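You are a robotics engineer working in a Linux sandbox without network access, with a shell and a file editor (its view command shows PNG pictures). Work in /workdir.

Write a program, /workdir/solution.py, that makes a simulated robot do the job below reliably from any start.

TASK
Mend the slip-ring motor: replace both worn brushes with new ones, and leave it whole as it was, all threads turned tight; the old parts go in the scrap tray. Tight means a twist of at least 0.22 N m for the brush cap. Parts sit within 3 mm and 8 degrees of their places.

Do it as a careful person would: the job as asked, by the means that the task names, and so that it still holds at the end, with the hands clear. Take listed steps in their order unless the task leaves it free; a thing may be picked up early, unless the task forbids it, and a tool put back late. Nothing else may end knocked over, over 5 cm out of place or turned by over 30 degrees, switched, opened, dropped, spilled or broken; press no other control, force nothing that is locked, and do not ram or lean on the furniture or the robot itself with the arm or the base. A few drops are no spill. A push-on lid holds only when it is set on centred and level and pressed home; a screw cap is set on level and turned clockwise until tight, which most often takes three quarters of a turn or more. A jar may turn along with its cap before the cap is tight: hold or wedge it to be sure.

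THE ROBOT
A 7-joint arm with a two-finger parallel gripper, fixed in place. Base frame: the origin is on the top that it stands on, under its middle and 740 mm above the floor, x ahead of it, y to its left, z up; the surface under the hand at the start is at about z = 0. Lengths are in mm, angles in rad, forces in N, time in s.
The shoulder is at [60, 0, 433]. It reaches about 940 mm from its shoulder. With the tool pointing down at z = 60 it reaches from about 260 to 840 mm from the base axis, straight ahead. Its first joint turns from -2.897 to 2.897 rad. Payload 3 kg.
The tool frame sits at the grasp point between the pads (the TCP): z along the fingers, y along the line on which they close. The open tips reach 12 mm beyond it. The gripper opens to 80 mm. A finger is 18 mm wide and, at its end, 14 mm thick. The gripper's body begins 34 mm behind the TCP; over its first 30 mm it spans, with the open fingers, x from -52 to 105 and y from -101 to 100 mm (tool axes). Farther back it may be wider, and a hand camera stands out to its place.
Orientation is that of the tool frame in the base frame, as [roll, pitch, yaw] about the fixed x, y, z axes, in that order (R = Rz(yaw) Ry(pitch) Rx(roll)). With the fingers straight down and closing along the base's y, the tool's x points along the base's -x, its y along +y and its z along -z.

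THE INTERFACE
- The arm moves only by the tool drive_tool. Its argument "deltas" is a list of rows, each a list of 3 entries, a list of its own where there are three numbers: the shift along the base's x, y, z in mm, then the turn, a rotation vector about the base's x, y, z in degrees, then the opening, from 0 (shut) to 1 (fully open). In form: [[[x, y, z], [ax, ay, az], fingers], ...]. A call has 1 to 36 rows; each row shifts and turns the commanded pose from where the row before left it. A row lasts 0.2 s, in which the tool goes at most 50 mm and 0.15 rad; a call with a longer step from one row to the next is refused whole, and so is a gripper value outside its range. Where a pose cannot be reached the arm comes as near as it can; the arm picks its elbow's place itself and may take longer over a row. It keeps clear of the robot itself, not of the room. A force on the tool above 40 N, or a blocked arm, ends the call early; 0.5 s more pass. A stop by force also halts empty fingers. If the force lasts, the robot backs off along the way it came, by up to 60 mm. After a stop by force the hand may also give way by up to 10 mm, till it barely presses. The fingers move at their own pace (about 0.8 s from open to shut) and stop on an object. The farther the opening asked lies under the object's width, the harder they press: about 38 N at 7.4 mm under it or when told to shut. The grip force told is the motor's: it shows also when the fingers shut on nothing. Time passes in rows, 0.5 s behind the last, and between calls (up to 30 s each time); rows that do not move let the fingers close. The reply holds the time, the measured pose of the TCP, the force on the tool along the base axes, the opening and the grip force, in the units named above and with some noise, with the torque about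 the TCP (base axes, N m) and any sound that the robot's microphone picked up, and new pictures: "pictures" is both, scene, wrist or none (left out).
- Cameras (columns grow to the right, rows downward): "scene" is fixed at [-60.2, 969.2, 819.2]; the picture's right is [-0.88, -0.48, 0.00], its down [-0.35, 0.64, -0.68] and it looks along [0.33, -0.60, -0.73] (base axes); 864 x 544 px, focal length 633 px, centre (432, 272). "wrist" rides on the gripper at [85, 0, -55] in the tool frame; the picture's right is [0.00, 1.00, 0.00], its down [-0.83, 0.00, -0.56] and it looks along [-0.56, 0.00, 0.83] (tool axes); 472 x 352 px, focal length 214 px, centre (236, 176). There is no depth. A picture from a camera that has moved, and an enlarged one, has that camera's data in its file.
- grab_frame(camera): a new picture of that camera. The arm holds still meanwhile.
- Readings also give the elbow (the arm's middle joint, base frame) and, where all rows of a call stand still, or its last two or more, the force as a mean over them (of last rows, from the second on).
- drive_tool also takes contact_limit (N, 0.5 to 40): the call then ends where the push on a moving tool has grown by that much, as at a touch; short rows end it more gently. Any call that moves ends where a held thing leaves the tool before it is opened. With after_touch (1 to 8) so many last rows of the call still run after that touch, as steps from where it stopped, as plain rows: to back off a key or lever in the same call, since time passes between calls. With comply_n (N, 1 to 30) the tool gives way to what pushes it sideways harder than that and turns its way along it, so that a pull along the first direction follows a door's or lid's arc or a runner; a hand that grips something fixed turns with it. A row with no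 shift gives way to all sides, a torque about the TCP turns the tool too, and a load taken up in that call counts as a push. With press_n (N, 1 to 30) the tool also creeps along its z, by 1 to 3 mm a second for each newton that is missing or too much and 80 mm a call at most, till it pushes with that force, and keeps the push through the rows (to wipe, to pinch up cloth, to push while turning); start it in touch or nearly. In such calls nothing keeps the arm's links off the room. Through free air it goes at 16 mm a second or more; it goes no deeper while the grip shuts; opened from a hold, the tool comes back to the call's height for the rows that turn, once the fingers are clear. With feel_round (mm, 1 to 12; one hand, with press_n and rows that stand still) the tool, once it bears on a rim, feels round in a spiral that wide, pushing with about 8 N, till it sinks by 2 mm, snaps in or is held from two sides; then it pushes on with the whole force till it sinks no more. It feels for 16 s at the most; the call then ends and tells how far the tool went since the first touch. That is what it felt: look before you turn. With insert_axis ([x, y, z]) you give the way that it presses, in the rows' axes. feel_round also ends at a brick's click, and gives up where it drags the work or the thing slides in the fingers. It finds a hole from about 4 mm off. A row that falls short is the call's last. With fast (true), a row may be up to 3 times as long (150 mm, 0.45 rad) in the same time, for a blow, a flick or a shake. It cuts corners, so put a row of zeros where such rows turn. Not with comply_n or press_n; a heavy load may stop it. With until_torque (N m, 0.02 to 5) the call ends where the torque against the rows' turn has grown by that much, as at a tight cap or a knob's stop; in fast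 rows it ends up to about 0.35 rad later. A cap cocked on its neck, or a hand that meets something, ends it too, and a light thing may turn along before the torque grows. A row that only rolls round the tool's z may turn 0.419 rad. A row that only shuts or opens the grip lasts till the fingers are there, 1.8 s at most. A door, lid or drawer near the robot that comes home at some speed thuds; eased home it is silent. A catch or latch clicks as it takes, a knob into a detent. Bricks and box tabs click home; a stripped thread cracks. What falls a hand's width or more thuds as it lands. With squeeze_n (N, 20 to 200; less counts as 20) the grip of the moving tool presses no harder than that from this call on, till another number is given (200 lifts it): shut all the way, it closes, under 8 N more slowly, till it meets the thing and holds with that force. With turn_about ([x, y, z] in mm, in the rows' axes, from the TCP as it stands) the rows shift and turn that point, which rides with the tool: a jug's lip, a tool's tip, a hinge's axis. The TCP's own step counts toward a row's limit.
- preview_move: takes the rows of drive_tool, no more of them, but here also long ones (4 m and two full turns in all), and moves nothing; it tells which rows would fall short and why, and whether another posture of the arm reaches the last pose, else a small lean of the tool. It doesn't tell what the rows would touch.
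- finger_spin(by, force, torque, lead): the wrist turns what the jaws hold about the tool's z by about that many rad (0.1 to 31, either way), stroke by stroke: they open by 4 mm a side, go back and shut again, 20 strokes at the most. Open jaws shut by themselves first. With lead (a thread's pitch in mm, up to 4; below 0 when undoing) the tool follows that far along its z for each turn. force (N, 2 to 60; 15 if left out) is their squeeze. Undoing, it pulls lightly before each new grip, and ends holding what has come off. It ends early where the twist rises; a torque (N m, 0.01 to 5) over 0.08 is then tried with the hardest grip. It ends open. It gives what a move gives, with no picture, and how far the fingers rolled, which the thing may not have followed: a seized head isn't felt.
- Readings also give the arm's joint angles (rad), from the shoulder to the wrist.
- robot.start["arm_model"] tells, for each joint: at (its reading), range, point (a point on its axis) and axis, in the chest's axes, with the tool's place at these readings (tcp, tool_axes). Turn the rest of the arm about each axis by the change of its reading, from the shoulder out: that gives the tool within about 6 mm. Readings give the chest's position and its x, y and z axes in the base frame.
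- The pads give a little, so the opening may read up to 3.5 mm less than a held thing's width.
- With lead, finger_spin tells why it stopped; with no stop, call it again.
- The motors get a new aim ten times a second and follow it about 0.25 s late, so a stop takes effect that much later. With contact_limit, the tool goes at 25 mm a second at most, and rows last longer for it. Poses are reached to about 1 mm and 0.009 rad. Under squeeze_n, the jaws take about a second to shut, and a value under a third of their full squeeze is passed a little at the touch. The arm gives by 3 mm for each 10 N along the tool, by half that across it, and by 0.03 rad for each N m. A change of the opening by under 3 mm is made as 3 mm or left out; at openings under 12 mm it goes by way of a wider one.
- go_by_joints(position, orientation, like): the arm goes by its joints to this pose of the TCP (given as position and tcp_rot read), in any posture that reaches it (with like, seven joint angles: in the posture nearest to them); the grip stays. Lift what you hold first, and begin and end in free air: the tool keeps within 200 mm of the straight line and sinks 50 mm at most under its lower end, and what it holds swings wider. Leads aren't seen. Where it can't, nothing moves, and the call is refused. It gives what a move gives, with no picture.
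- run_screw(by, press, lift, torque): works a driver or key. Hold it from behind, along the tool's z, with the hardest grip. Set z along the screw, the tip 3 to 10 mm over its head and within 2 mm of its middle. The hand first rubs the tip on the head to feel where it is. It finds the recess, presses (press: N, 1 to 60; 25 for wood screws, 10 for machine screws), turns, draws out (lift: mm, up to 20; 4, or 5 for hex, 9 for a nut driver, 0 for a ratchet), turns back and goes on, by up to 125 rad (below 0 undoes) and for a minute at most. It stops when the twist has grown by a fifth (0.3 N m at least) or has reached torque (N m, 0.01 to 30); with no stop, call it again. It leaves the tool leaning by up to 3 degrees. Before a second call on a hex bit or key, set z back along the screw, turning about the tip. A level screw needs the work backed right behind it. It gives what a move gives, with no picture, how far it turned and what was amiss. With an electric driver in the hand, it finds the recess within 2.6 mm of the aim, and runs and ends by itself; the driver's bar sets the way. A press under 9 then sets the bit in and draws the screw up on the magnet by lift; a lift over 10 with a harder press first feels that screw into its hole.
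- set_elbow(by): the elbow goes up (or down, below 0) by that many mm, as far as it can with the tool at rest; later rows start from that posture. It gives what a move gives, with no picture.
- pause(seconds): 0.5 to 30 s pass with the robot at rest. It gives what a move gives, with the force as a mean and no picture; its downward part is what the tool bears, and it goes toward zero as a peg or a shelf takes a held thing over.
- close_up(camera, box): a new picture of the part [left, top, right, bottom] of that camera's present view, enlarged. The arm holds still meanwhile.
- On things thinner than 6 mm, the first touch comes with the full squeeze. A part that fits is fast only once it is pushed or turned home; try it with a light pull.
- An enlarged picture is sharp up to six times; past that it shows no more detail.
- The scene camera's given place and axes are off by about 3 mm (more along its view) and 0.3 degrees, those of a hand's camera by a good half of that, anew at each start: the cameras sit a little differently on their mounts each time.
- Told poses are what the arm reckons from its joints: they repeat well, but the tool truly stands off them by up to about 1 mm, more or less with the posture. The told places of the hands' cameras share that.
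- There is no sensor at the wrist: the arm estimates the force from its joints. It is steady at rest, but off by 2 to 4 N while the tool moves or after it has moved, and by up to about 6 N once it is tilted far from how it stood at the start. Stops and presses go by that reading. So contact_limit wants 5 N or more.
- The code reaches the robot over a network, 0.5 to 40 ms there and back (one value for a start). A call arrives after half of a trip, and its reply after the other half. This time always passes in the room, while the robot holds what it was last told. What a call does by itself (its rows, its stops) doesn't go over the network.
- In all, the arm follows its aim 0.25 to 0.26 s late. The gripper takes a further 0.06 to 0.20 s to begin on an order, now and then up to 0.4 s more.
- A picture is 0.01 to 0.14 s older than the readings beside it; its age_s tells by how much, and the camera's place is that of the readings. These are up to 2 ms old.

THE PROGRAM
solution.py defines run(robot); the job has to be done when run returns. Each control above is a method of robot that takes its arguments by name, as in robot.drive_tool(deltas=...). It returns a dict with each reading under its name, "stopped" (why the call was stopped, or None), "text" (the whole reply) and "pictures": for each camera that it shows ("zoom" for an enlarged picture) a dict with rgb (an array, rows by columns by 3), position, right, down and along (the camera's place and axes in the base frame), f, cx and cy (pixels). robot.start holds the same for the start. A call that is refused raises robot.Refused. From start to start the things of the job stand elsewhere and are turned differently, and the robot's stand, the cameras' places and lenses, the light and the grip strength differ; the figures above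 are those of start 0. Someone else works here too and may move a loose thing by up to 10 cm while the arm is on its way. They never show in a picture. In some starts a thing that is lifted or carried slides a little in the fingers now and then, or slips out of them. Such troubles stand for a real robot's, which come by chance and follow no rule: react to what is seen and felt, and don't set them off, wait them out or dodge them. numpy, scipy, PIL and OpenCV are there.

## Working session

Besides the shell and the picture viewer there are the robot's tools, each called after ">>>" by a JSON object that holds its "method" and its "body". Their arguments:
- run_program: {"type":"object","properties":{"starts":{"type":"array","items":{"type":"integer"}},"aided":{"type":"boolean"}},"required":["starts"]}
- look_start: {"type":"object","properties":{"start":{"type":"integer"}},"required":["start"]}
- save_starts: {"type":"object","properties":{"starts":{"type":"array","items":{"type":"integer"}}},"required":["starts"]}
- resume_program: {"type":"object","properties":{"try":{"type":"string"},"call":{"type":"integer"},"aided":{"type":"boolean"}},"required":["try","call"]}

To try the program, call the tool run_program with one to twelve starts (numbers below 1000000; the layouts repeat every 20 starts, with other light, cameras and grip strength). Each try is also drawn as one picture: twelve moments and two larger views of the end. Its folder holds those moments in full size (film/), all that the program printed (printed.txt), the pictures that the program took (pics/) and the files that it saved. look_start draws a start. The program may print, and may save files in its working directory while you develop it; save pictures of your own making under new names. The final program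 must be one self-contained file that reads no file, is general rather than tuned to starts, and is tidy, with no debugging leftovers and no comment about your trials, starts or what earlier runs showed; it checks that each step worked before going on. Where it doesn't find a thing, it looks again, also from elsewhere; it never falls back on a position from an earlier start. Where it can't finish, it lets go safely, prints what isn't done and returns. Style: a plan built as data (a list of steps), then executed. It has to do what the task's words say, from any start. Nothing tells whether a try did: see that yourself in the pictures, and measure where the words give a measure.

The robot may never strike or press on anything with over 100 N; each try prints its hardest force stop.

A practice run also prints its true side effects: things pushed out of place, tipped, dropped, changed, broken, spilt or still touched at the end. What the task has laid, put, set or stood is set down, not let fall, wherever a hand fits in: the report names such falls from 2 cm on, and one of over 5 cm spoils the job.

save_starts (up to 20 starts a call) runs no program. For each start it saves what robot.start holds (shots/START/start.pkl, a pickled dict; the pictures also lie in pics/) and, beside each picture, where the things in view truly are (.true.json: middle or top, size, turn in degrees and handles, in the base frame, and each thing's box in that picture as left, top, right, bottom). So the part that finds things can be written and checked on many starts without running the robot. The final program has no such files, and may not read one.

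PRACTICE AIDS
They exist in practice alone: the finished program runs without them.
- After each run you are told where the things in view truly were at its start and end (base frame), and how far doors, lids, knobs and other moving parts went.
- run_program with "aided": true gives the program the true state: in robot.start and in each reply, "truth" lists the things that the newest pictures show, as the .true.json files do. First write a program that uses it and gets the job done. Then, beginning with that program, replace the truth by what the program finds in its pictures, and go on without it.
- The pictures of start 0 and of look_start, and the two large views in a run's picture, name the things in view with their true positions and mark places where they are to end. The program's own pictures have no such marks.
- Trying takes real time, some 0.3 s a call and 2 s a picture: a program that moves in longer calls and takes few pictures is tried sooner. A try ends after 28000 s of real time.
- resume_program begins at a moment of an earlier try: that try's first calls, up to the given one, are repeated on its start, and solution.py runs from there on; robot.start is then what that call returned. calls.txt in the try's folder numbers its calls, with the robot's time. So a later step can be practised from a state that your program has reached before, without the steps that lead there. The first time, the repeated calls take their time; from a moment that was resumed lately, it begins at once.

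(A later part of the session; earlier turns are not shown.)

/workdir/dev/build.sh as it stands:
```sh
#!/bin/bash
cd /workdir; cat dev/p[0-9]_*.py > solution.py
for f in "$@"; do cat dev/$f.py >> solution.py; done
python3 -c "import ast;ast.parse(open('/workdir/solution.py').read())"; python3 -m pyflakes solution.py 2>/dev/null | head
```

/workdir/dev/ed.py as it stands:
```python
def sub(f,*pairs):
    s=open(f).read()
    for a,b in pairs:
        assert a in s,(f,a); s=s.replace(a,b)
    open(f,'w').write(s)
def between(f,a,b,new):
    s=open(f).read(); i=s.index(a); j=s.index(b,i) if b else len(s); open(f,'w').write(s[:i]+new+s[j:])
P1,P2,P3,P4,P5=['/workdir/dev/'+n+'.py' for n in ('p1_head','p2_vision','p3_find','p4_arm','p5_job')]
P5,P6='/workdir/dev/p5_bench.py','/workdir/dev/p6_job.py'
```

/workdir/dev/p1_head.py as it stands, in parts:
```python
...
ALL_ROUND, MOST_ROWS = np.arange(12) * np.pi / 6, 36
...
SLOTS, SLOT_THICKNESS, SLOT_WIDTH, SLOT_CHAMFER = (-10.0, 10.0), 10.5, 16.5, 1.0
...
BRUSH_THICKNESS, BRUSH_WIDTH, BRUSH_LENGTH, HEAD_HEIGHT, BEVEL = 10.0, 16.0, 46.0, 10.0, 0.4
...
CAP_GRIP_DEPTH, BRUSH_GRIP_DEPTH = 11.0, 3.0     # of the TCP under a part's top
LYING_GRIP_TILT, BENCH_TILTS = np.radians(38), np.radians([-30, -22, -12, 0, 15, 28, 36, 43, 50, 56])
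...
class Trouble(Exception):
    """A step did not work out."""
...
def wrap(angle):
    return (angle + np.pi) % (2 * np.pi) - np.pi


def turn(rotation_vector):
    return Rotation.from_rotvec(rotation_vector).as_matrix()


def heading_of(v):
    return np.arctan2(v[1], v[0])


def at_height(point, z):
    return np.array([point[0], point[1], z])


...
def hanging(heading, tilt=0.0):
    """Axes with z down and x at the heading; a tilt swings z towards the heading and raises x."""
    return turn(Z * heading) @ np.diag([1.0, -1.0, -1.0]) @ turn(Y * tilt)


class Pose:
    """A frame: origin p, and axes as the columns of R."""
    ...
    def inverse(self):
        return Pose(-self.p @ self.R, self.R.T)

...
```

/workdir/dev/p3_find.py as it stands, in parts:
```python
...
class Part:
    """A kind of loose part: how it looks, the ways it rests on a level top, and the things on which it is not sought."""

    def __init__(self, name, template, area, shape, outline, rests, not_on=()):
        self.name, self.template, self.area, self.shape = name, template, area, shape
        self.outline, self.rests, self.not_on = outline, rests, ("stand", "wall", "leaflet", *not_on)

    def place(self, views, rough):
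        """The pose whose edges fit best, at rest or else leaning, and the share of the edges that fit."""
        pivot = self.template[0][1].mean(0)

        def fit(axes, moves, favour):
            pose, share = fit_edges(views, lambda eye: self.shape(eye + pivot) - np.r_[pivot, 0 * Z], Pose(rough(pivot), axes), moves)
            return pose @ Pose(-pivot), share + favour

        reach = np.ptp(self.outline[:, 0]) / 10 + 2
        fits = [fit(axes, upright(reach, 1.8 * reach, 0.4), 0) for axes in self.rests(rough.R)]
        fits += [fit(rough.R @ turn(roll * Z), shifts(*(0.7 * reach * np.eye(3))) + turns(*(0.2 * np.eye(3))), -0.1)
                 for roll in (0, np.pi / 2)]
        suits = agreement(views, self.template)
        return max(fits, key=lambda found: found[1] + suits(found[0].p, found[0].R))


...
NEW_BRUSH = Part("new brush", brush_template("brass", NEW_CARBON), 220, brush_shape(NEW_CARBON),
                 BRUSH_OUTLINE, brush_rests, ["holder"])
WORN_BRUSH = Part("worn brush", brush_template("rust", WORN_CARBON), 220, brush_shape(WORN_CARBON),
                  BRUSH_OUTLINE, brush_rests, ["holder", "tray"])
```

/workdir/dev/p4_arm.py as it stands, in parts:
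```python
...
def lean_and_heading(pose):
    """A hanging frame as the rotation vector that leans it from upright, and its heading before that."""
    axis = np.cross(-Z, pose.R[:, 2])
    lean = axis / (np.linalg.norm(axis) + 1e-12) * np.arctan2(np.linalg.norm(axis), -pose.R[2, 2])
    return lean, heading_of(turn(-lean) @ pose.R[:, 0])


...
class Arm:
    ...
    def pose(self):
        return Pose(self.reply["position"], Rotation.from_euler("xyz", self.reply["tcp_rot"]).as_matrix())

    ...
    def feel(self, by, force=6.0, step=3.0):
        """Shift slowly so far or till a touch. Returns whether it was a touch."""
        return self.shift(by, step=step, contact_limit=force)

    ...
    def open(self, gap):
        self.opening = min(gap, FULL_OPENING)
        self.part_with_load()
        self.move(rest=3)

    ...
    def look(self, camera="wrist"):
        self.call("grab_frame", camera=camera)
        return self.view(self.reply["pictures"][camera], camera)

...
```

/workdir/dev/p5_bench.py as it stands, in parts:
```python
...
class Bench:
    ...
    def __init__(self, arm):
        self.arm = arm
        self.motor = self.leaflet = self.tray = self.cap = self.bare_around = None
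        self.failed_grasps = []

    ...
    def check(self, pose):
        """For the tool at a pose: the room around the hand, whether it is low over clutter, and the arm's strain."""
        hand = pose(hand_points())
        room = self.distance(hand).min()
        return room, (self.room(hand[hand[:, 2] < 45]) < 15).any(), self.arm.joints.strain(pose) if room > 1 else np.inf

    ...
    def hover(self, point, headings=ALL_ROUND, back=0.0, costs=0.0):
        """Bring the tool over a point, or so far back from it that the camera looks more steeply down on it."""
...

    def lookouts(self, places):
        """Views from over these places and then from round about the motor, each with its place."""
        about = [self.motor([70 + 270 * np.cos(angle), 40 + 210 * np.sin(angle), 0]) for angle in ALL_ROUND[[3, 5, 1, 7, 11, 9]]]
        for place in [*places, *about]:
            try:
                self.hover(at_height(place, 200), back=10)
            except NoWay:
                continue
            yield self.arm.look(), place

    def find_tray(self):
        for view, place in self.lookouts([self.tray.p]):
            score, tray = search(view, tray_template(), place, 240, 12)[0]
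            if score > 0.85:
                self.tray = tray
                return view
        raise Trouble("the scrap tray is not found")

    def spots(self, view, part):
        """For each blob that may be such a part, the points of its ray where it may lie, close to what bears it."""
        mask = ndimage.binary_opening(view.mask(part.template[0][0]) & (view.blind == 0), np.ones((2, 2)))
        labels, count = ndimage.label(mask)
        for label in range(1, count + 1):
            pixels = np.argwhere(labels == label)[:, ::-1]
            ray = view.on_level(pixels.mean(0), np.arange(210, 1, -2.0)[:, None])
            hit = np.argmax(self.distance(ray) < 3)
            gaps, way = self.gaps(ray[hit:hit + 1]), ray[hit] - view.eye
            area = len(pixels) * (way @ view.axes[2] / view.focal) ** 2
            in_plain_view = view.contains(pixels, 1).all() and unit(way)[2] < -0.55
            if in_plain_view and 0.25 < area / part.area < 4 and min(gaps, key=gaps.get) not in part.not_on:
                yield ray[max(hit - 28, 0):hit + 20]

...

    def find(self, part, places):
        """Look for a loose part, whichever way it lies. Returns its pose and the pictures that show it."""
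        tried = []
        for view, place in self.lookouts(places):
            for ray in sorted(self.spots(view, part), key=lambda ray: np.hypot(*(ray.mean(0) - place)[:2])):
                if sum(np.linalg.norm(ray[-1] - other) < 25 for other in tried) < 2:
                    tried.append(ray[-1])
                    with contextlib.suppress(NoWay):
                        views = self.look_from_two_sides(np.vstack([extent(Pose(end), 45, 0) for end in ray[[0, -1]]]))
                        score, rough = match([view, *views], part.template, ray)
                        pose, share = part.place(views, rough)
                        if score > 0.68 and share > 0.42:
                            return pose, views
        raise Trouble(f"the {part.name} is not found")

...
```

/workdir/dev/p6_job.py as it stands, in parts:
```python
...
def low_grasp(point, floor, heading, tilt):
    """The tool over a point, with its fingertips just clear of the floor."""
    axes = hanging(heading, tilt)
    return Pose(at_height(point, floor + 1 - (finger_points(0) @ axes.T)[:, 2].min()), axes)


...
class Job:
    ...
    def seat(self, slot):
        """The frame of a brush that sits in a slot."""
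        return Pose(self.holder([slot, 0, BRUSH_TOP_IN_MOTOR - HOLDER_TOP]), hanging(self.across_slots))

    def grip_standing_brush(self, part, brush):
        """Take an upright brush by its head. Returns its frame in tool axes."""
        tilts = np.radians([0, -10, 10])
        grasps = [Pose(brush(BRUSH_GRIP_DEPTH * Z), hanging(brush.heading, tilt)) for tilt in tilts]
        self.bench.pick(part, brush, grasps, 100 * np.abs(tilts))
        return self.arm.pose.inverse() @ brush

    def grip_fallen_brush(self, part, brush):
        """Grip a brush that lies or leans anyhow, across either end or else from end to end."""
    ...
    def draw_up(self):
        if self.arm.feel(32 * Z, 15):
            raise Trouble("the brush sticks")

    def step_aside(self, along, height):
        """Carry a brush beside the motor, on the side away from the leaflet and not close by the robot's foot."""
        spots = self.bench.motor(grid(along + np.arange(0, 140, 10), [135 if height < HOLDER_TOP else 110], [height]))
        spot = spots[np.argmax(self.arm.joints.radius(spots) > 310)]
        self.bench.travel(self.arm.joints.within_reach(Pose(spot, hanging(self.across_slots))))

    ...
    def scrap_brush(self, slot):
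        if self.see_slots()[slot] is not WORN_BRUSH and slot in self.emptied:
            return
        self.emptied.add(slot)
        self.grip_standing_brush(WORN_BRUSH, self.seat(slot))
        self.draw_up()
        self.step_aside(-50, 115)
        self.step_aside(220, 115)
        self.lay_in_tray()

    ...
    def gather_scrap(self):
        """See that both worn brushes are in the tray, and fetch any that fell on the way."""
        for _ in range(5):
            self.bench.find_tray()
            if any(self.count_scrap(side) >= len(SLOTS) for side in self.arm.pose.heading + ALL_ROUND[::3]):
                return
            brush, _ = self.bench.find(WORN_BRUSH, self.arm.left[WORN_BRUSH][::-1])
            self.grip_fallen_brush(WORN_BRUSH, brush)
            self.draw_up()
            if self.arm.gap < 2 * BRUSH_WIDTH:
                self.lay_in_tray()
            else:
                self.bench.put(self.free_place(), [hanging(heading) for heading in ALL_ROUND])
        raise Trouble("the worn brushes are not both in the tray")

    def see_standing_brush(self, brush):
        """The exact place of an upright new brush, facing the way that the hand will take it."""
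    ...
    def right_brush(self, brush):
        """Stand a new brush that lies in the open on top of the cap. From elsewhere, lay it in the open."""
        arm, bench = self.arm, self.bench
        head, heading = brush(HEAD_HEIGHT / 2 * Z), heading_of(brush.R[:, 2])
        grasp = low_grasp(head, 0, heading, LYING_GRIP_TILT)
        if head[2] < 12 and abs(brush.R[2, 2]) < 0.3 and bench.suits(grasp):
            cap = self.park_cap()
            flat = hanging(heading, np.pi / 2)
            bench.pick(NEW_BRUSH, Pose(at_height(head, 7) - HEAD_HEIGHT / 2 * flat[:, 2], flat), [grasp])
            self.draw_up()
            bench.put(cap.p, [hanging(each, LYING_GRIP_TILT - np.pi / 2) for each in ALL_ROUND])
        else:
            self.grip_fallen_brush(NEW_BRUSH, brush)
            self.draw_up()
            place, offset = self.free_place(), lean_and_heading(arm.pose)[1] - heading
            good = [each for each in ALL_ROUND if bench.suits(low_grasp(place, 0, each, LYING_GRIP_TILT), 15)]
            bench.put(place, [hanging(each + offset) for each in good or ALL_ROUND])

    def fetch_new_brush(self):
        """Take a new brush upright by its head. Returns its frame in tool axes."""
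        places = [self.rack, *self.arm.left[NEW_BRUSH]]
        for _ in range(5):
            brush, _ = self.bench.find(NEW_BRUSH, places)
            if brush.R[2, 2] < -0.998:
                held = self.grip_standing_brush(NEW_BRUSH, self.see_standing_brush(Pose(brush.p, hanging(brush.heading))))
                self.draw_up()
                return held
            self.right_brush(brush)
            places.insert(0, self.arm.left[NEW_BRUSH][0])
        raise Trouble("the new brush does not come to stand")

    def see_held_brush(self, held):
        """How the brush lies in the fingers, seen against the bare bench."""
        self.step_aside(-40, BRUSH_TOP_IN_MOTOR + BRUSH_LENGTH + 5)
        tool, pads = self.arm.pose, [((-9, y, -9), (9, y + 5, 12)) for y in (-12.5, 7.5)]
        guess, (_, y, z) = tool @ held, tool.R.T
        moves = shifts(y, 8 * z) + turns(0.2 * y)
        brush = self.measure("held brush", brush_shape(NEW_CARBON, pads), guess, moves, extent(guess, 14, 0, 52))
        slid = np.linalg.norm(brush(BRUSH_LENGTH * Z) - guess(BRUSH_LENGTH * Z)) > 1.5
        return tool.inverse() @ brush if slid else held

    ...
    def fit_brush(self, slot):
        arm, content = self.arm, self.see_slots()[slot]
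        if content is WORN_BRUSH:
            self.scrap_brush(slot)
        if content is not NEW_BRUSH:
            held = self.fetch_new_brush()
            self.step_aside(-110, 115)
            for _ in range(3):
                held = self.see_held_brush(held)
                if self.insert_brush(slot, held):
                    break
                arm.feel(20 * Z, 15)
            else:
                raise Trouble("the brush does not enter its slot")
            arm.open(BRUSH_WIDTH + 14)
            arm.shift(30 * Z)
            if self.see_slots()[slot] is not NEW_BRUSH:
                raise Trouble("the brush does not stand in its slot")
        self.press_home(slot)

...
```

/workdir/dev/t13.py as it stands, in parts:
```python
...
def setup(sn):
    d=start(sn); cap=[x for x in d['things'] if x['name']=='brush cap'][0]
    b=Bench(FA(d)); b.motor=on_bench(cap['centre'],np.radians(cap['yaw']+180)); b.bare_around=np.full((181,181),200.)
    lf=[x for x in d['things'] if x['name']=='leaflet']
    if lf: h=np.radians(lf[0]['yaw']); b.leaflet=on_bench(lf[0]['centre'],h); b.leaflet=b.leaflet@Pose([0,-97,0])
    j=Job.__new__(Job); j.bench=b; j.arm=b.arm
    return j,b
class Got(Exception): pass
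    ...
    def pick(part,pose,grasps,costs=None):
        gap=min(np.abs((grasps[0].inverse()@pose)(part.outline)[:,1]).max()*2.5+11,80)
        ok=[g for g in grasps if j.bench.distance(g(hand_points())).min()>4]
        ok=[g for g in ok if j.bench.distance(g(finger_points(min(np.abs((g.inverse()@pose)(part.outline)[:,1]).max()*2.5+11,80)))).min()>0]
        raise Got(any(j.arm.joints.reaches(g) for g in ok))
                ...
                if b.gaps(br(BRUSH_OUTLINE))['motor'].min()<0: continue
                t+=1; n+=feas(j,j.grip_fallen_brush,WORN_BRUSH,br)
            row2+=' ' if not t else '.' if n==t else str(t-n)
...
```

View /workdir/pics/a.png

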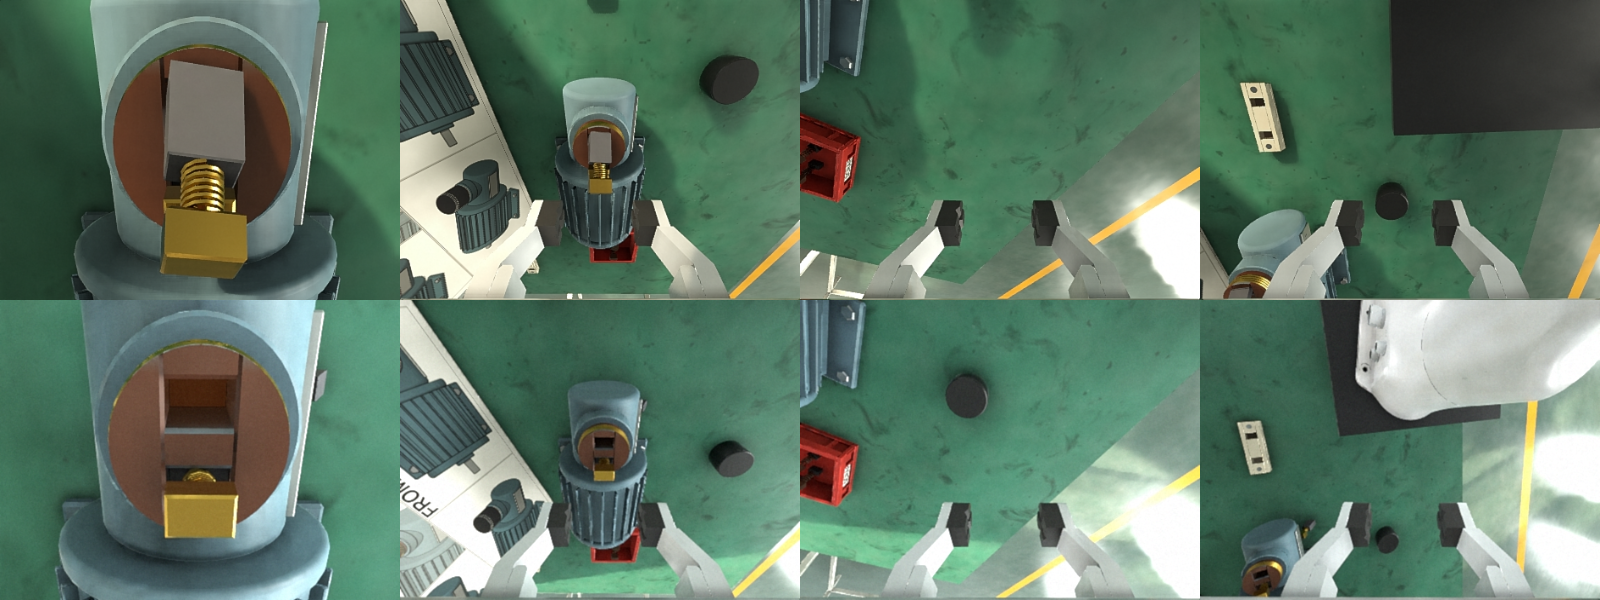

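```bash
cd /workdir; cp dev/p*.py dev/bak/; cat > /tmp/e.py <<'EOF'
exec(open('/workdir/dev/ed.py').read())
sub(P5,("self.failed_grasps = []","self.failed_grasps, self.failed_searches = [], 0"))
between(P5,"    def lookouts(self","    def find_tray(",'''    def lookouts(self, places):
        """Views from over these places and then round about the motor; after each failed search they face another way."""
        about = [self.motor([70 + 270 * np.cos(angle), 40 + 210 * np.sin(angle), 0]) for angle in ALL_ROUND[[3, 5, 1, 7, 11, 9]]]
        for place in [*places, *about]:
            facing = heading_of(place - self.motor.p) + (self.failed_searches - 1) * np.pi / 2
            try:
                self.hover(at_height(place, 200), back=10, costs=10 * self.failed_searches * np.abs(wrap(ALL_ROUND - facing)))
            except NoWay:
                continue
            yield self.arm.look(), place
        self.failed_searches += 1

''')
sub(P5,("                self.tray = tray\n","                self.tray, self.failed_searches = tray, 0\n"),
('''        labels, count = ndimage.label(mask)
''','''        labels, count = ndimage.label(mask)
        not_on = part.never_on + (() if self.failed_searches else part.seldom_on)
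'''),("not in part.not_on:","not in not_on:"),
('''    def find(self, part, places):
        """Look for a loose part, whichever way it lies. Returns its pose and the pictures that show it."""''','''    def find(self, part, places, fitted=()):
        """Look for a loose part, whichever way it lies, but not for those fitted. Returns its pose and the pictures of it."""'''),
('''                        if score > 0.68 and share > 0.42:
                            return pose, views''','''                        if score > 0.68 and share > 0.42 and all(np.linalg.norm(pose.p - seat.p) > 10 for seat in fitted):
                            self.failed_searches = 0
                            return pose, views'''))
sub(P3,('''and the things on which it is not sought."""''','''and the things on which it hardly lies."""'''),
("rests, not_on=()):","rests, never_on=(), seldom_on=()):"),
('''        self.outline, self.rests, self.not_on = outline, rests, ("stand", "wall", "leaflet", *not_on)''','''        self.outline, self.rests = outline, rests
        self.never_on, self.seldom_on = ("stand", "wall", "leaflet", *never_on), seldom_on'''),
('brush_rests, ["holder"])','brush_rests, seldom_on=("holder",))'),('brush_rests, ["holder", "tray"])','brush_rests, never_on=("holder", "tray"))'))
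between(P6,"    def grip_standing_brush(","    def step_aside(",'''    def draw_out(self, way=Z):
        if self.arm.feel(32 * way, 15):
            raise Trouble("the brush sticks")

    def grip_standing_brush(self, part, brush):
        """Take an upright brush by its head. Returns its frame in tool axes."""
        tilts = np.radians([0, -10, 10])
        grasps = [Pose(brush(BRUSH_GRIP_DEPTH * Z), hanging(brush.heading, tilt)) for tilt in tilts]
        self.bench.pick(part, brush, grasps, 100 * np.abs(tilts))
        return self.arm.pose.inverse() @ brush

    def lift_fallen_brush(self, part, brush):
        """Take up a brush that lies or leans anyhow, across either end, or else from end to end."""
        axis, ends = brush.R[:, 2], brush(np.outer([HEAD_HEIGHT / 2, BRUSH_LENGTH - HEAD_HEIGHT / 2], Z))
        skews = np.radians([0, -20, 20, -40, 40])
        headings = [heading_of(axis)] if abs(axis[2]) < 0.9 else [heading_of(side) for side in brush.R.T[:2]]
        ways = [(end, heading + skew, 20 * abs(skew) + ends[:, 2].max() - end[2])
                for end in ends for heading in headings for skew in skews]
        if abs(axis[2]) < 0.2:
            ways += [(ends.mean(0), headings[0] + np.pi / 2 + skew, 8 + 30 * abs(skew)) for skew in skews[:3]]
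        grasps, costs = zip(*[(low_grasp(point, max(point[2] - 8, 0), heading + side, tilt), cost + 15 * abs(tilt))
                              for point, heading, cost in ways for side in (0, np.pi) for tilt in BENCH_TILTS])
        self.bench.pick(part, brush, grasps, costs)
        self.draw_out(-self.arm.aim.R[:, 2])

''')
sub(P6,('''            self.grip_fallen_brush(WORN_BRUSH, brush)
            self.draw_up()
''','''            self.lift_fallen_brush(WORN_BRUSH, brush)
'''),('''            self.grip_fallen_brush(NEW_BRUSH, brush)
            self.draw_up()
''','''            self.lift_fallen_brush(NEW_BRUSH, brush)
'''))
between(P6,"    def fetch_new_brush(","    def see_held_brush(",'''    def fetch_new_brush(self):
        """Take a new brush upright by its head. Returns its frame in tool axes."""
        places = [self.rack, *self.arm.left[NEW_BRUSH]]
        for _ in range(5):
            brush, _ = self.bench.find(NEW_BRUSH, places, fitted=[self.seat(slot) for slot in SLOTS])
            if brush.R[2, 2] < -0.998:
                with contextlib.suppress(NoWay):
                    return self.grip_standing_brush(NEW_BRUSH, self.see_standing_brush(Pose(brush.p, hanging(brush.heading))))
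            self.right_brush(brush)
            places.insert(0, self.arm.left[NEW_BRUSH][0])
        raise Trouble("the new brush does not come to stand")

''')
sub(P6,("            held = self.fetch_new_brush()\n","            held = self.fetch_new_brush()\n            self.draw_out()\n"),("self.draw_up()","self.draw_out()"))
EOF
python3 /tmp/e.py; sed -i 's/grip_fallen_brush/lift_fallen_brush/g' dev/t1[345].py; dev/build.sh wrap chaos; cat > dev/t17.py <<'EOF'
exec(open('/workdir/dev/t13.py').read().split("class Got")[0])
import time
class Got(Exception): pass
for sn,c,tilt,yaw in ((5,(310,274,23),0,-90),(39,(331,-214,24),22,-179),(0,(260,375,23),0,-90),(0,(264,380,24),22,-90),(0,(264,400,24),22,0),(9,(560,-18,23),0,45)):
    j,b=setup(sn); v=b.motor.R[:,1]
    R=turn(np.cross(v,Z)*np.radians(tilt))@hanging(np.radians(yaw)); br=Pose(np.array(c,float)-23*R[:,2],R)
    j.arm.open=lambda g:(_ for _ in ()).throw(Got())
    t=time.time()
    try: j.lift_fallen_brush(NEW_BRUSH,br)
    except Got:
        g=b.failed_grasps[-1]; l,h=lean_and_heading(g); print(sn,b.motor.inverse()(br.p),b.motor.inverse()(g.p),np.degrees(h-b.motor.heading).round(),np.degrees(np.linalg.norm(l)).round(),b.check(g),f'{time.time()-t:.1f}s')
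    except NoWay: print(sn,b.motor.inverse()(br.p),'no way')
EOF
python3 dev/t17.py
```

```text
5 [-6. 50. 46.] no way
39 [ 1.   37.38 45.33] [ 1.   52.74 15.61] -89.0 50.0 (np.float64(1.4067773456364172), np.False_, np.float64(0.8460489267546756)) 0.2s
0 [-5. 50. 46.] no way
0 [ 0.   37.38 45.33] [ 0.   52.74 15.61] -90.0 50.0 (np.float64(2.4640480406225294), np.False_, np.float64(0.5762211854480694)) 0.3s
0 [20.   37.38 45.33] no way
9 [  3.54 -48.79  46.  ] no way
```

```bash
cd /workdir; ls; ls dev; wc -l dev/p*.py; cat dev/build.sh; cat dev/chaos.py; cat dev/lg.sh
```

```text
dev
pics
runs
shots
solution.py
start0
bak
base.py
build.sh
chaos.py
ed.py
geo.py
lg.sh
lib.py
mont.py
p1_head.py
p2_vision.py
p3_find.py
p4_arm.py
p5_bench.py
p6_job.py
t1.py
t10.py
t11.py
t12.py
t13.py
t14.py
t15.py
t16.py
t17.py
t2.py
t3.py
t4.py
t5.py
t6.py
t7.py
t8.py
t9.py
wrap.py
x1.py
x2.py
x3.py
x4.py
x5.py
  131 dev/p1_head.py
  236 dev/p2_vision.py
  171 dev/p3_find.py
  275 dev/p4_arm.py
  249 dev/p5_bench.py
  410 dev/p6_job.py
 1472 total
#!/bin/bash
cd /workdir; cat dev/p[0-9]_*.py > solution.py
for f in "$@"; do cat dev/$f.py >> solution.py; done
python3 -c "import ast;ast.parse(open('/workdir/solution.py').read())"; python3 -m pyflakes solution.py 2>/dev/null | head


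# ================================================================ forced drops (practice only)
CHAOS = dict(rate={'cap': 1 / 70., 'new brush': 1 / 70., 'worn brush': 1 / 120.}, most=2, n=0, rng=None, salt=2)
_ccall = Arm.call
def _chaos(self, control, **kw):
    C = CHAOS
    if C['rng'] is None: C['rng'] = np.random.default_rng(int(self.robot.start['pictures']['scene']['rgb'].sum()) + C['salt'])
    if control == 'drive_tool' and self.held and C['n'] < C['most'] and 'feel_round' not in kw:
        rows = kw['deltas']
        for k, row in enumerate(rows):
            if np.abs(row[0]).max() > 0.5 and C['rng'].random() < C['rate'][self.held.name] * (0.3 if 'contact_limit' in kw else 1):
                C['n'] += 1
                rows = rows[:k] + [[a, b, min(1, (self.gap + 10) / 80)] for a, b, _ in (rows[k:] + [[[0, 0, 0], [0, 0, 0], 0]] * 3)[:3]]
                name = self.held.name
                _ccall(self, control, **dict(kw, deltas=rows[:36]))
                L('CHAOS', name, self.pose.p); _S['brief'].append(f"CHAOS #{_S['calls']} {name} {_where()[-50:]} {self.pose.p.round()}")
                return 'the held thing has left the tool'
    return _ccall(self, control, **kw)
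Arm.call = _chaos
#!/bin/bash
# lg.sh run [pattern] [after]
f=$(ls -d /workdir/runs/$1* | head -1)/log.txt
if [ -z "$2" ]; then sed 's/  */ /g' $f | grep "FIT\|TROUBLE\|SEARCH\|MATCH\|CHAOS\|PLACE\|COUNT" | cut -c1-230
else grep -v "look grab\|close_up" $f | sed 's/  */ /g' | grep -A${3:-0} -E "$2" | cut -c1-${4:-200}; fi
```

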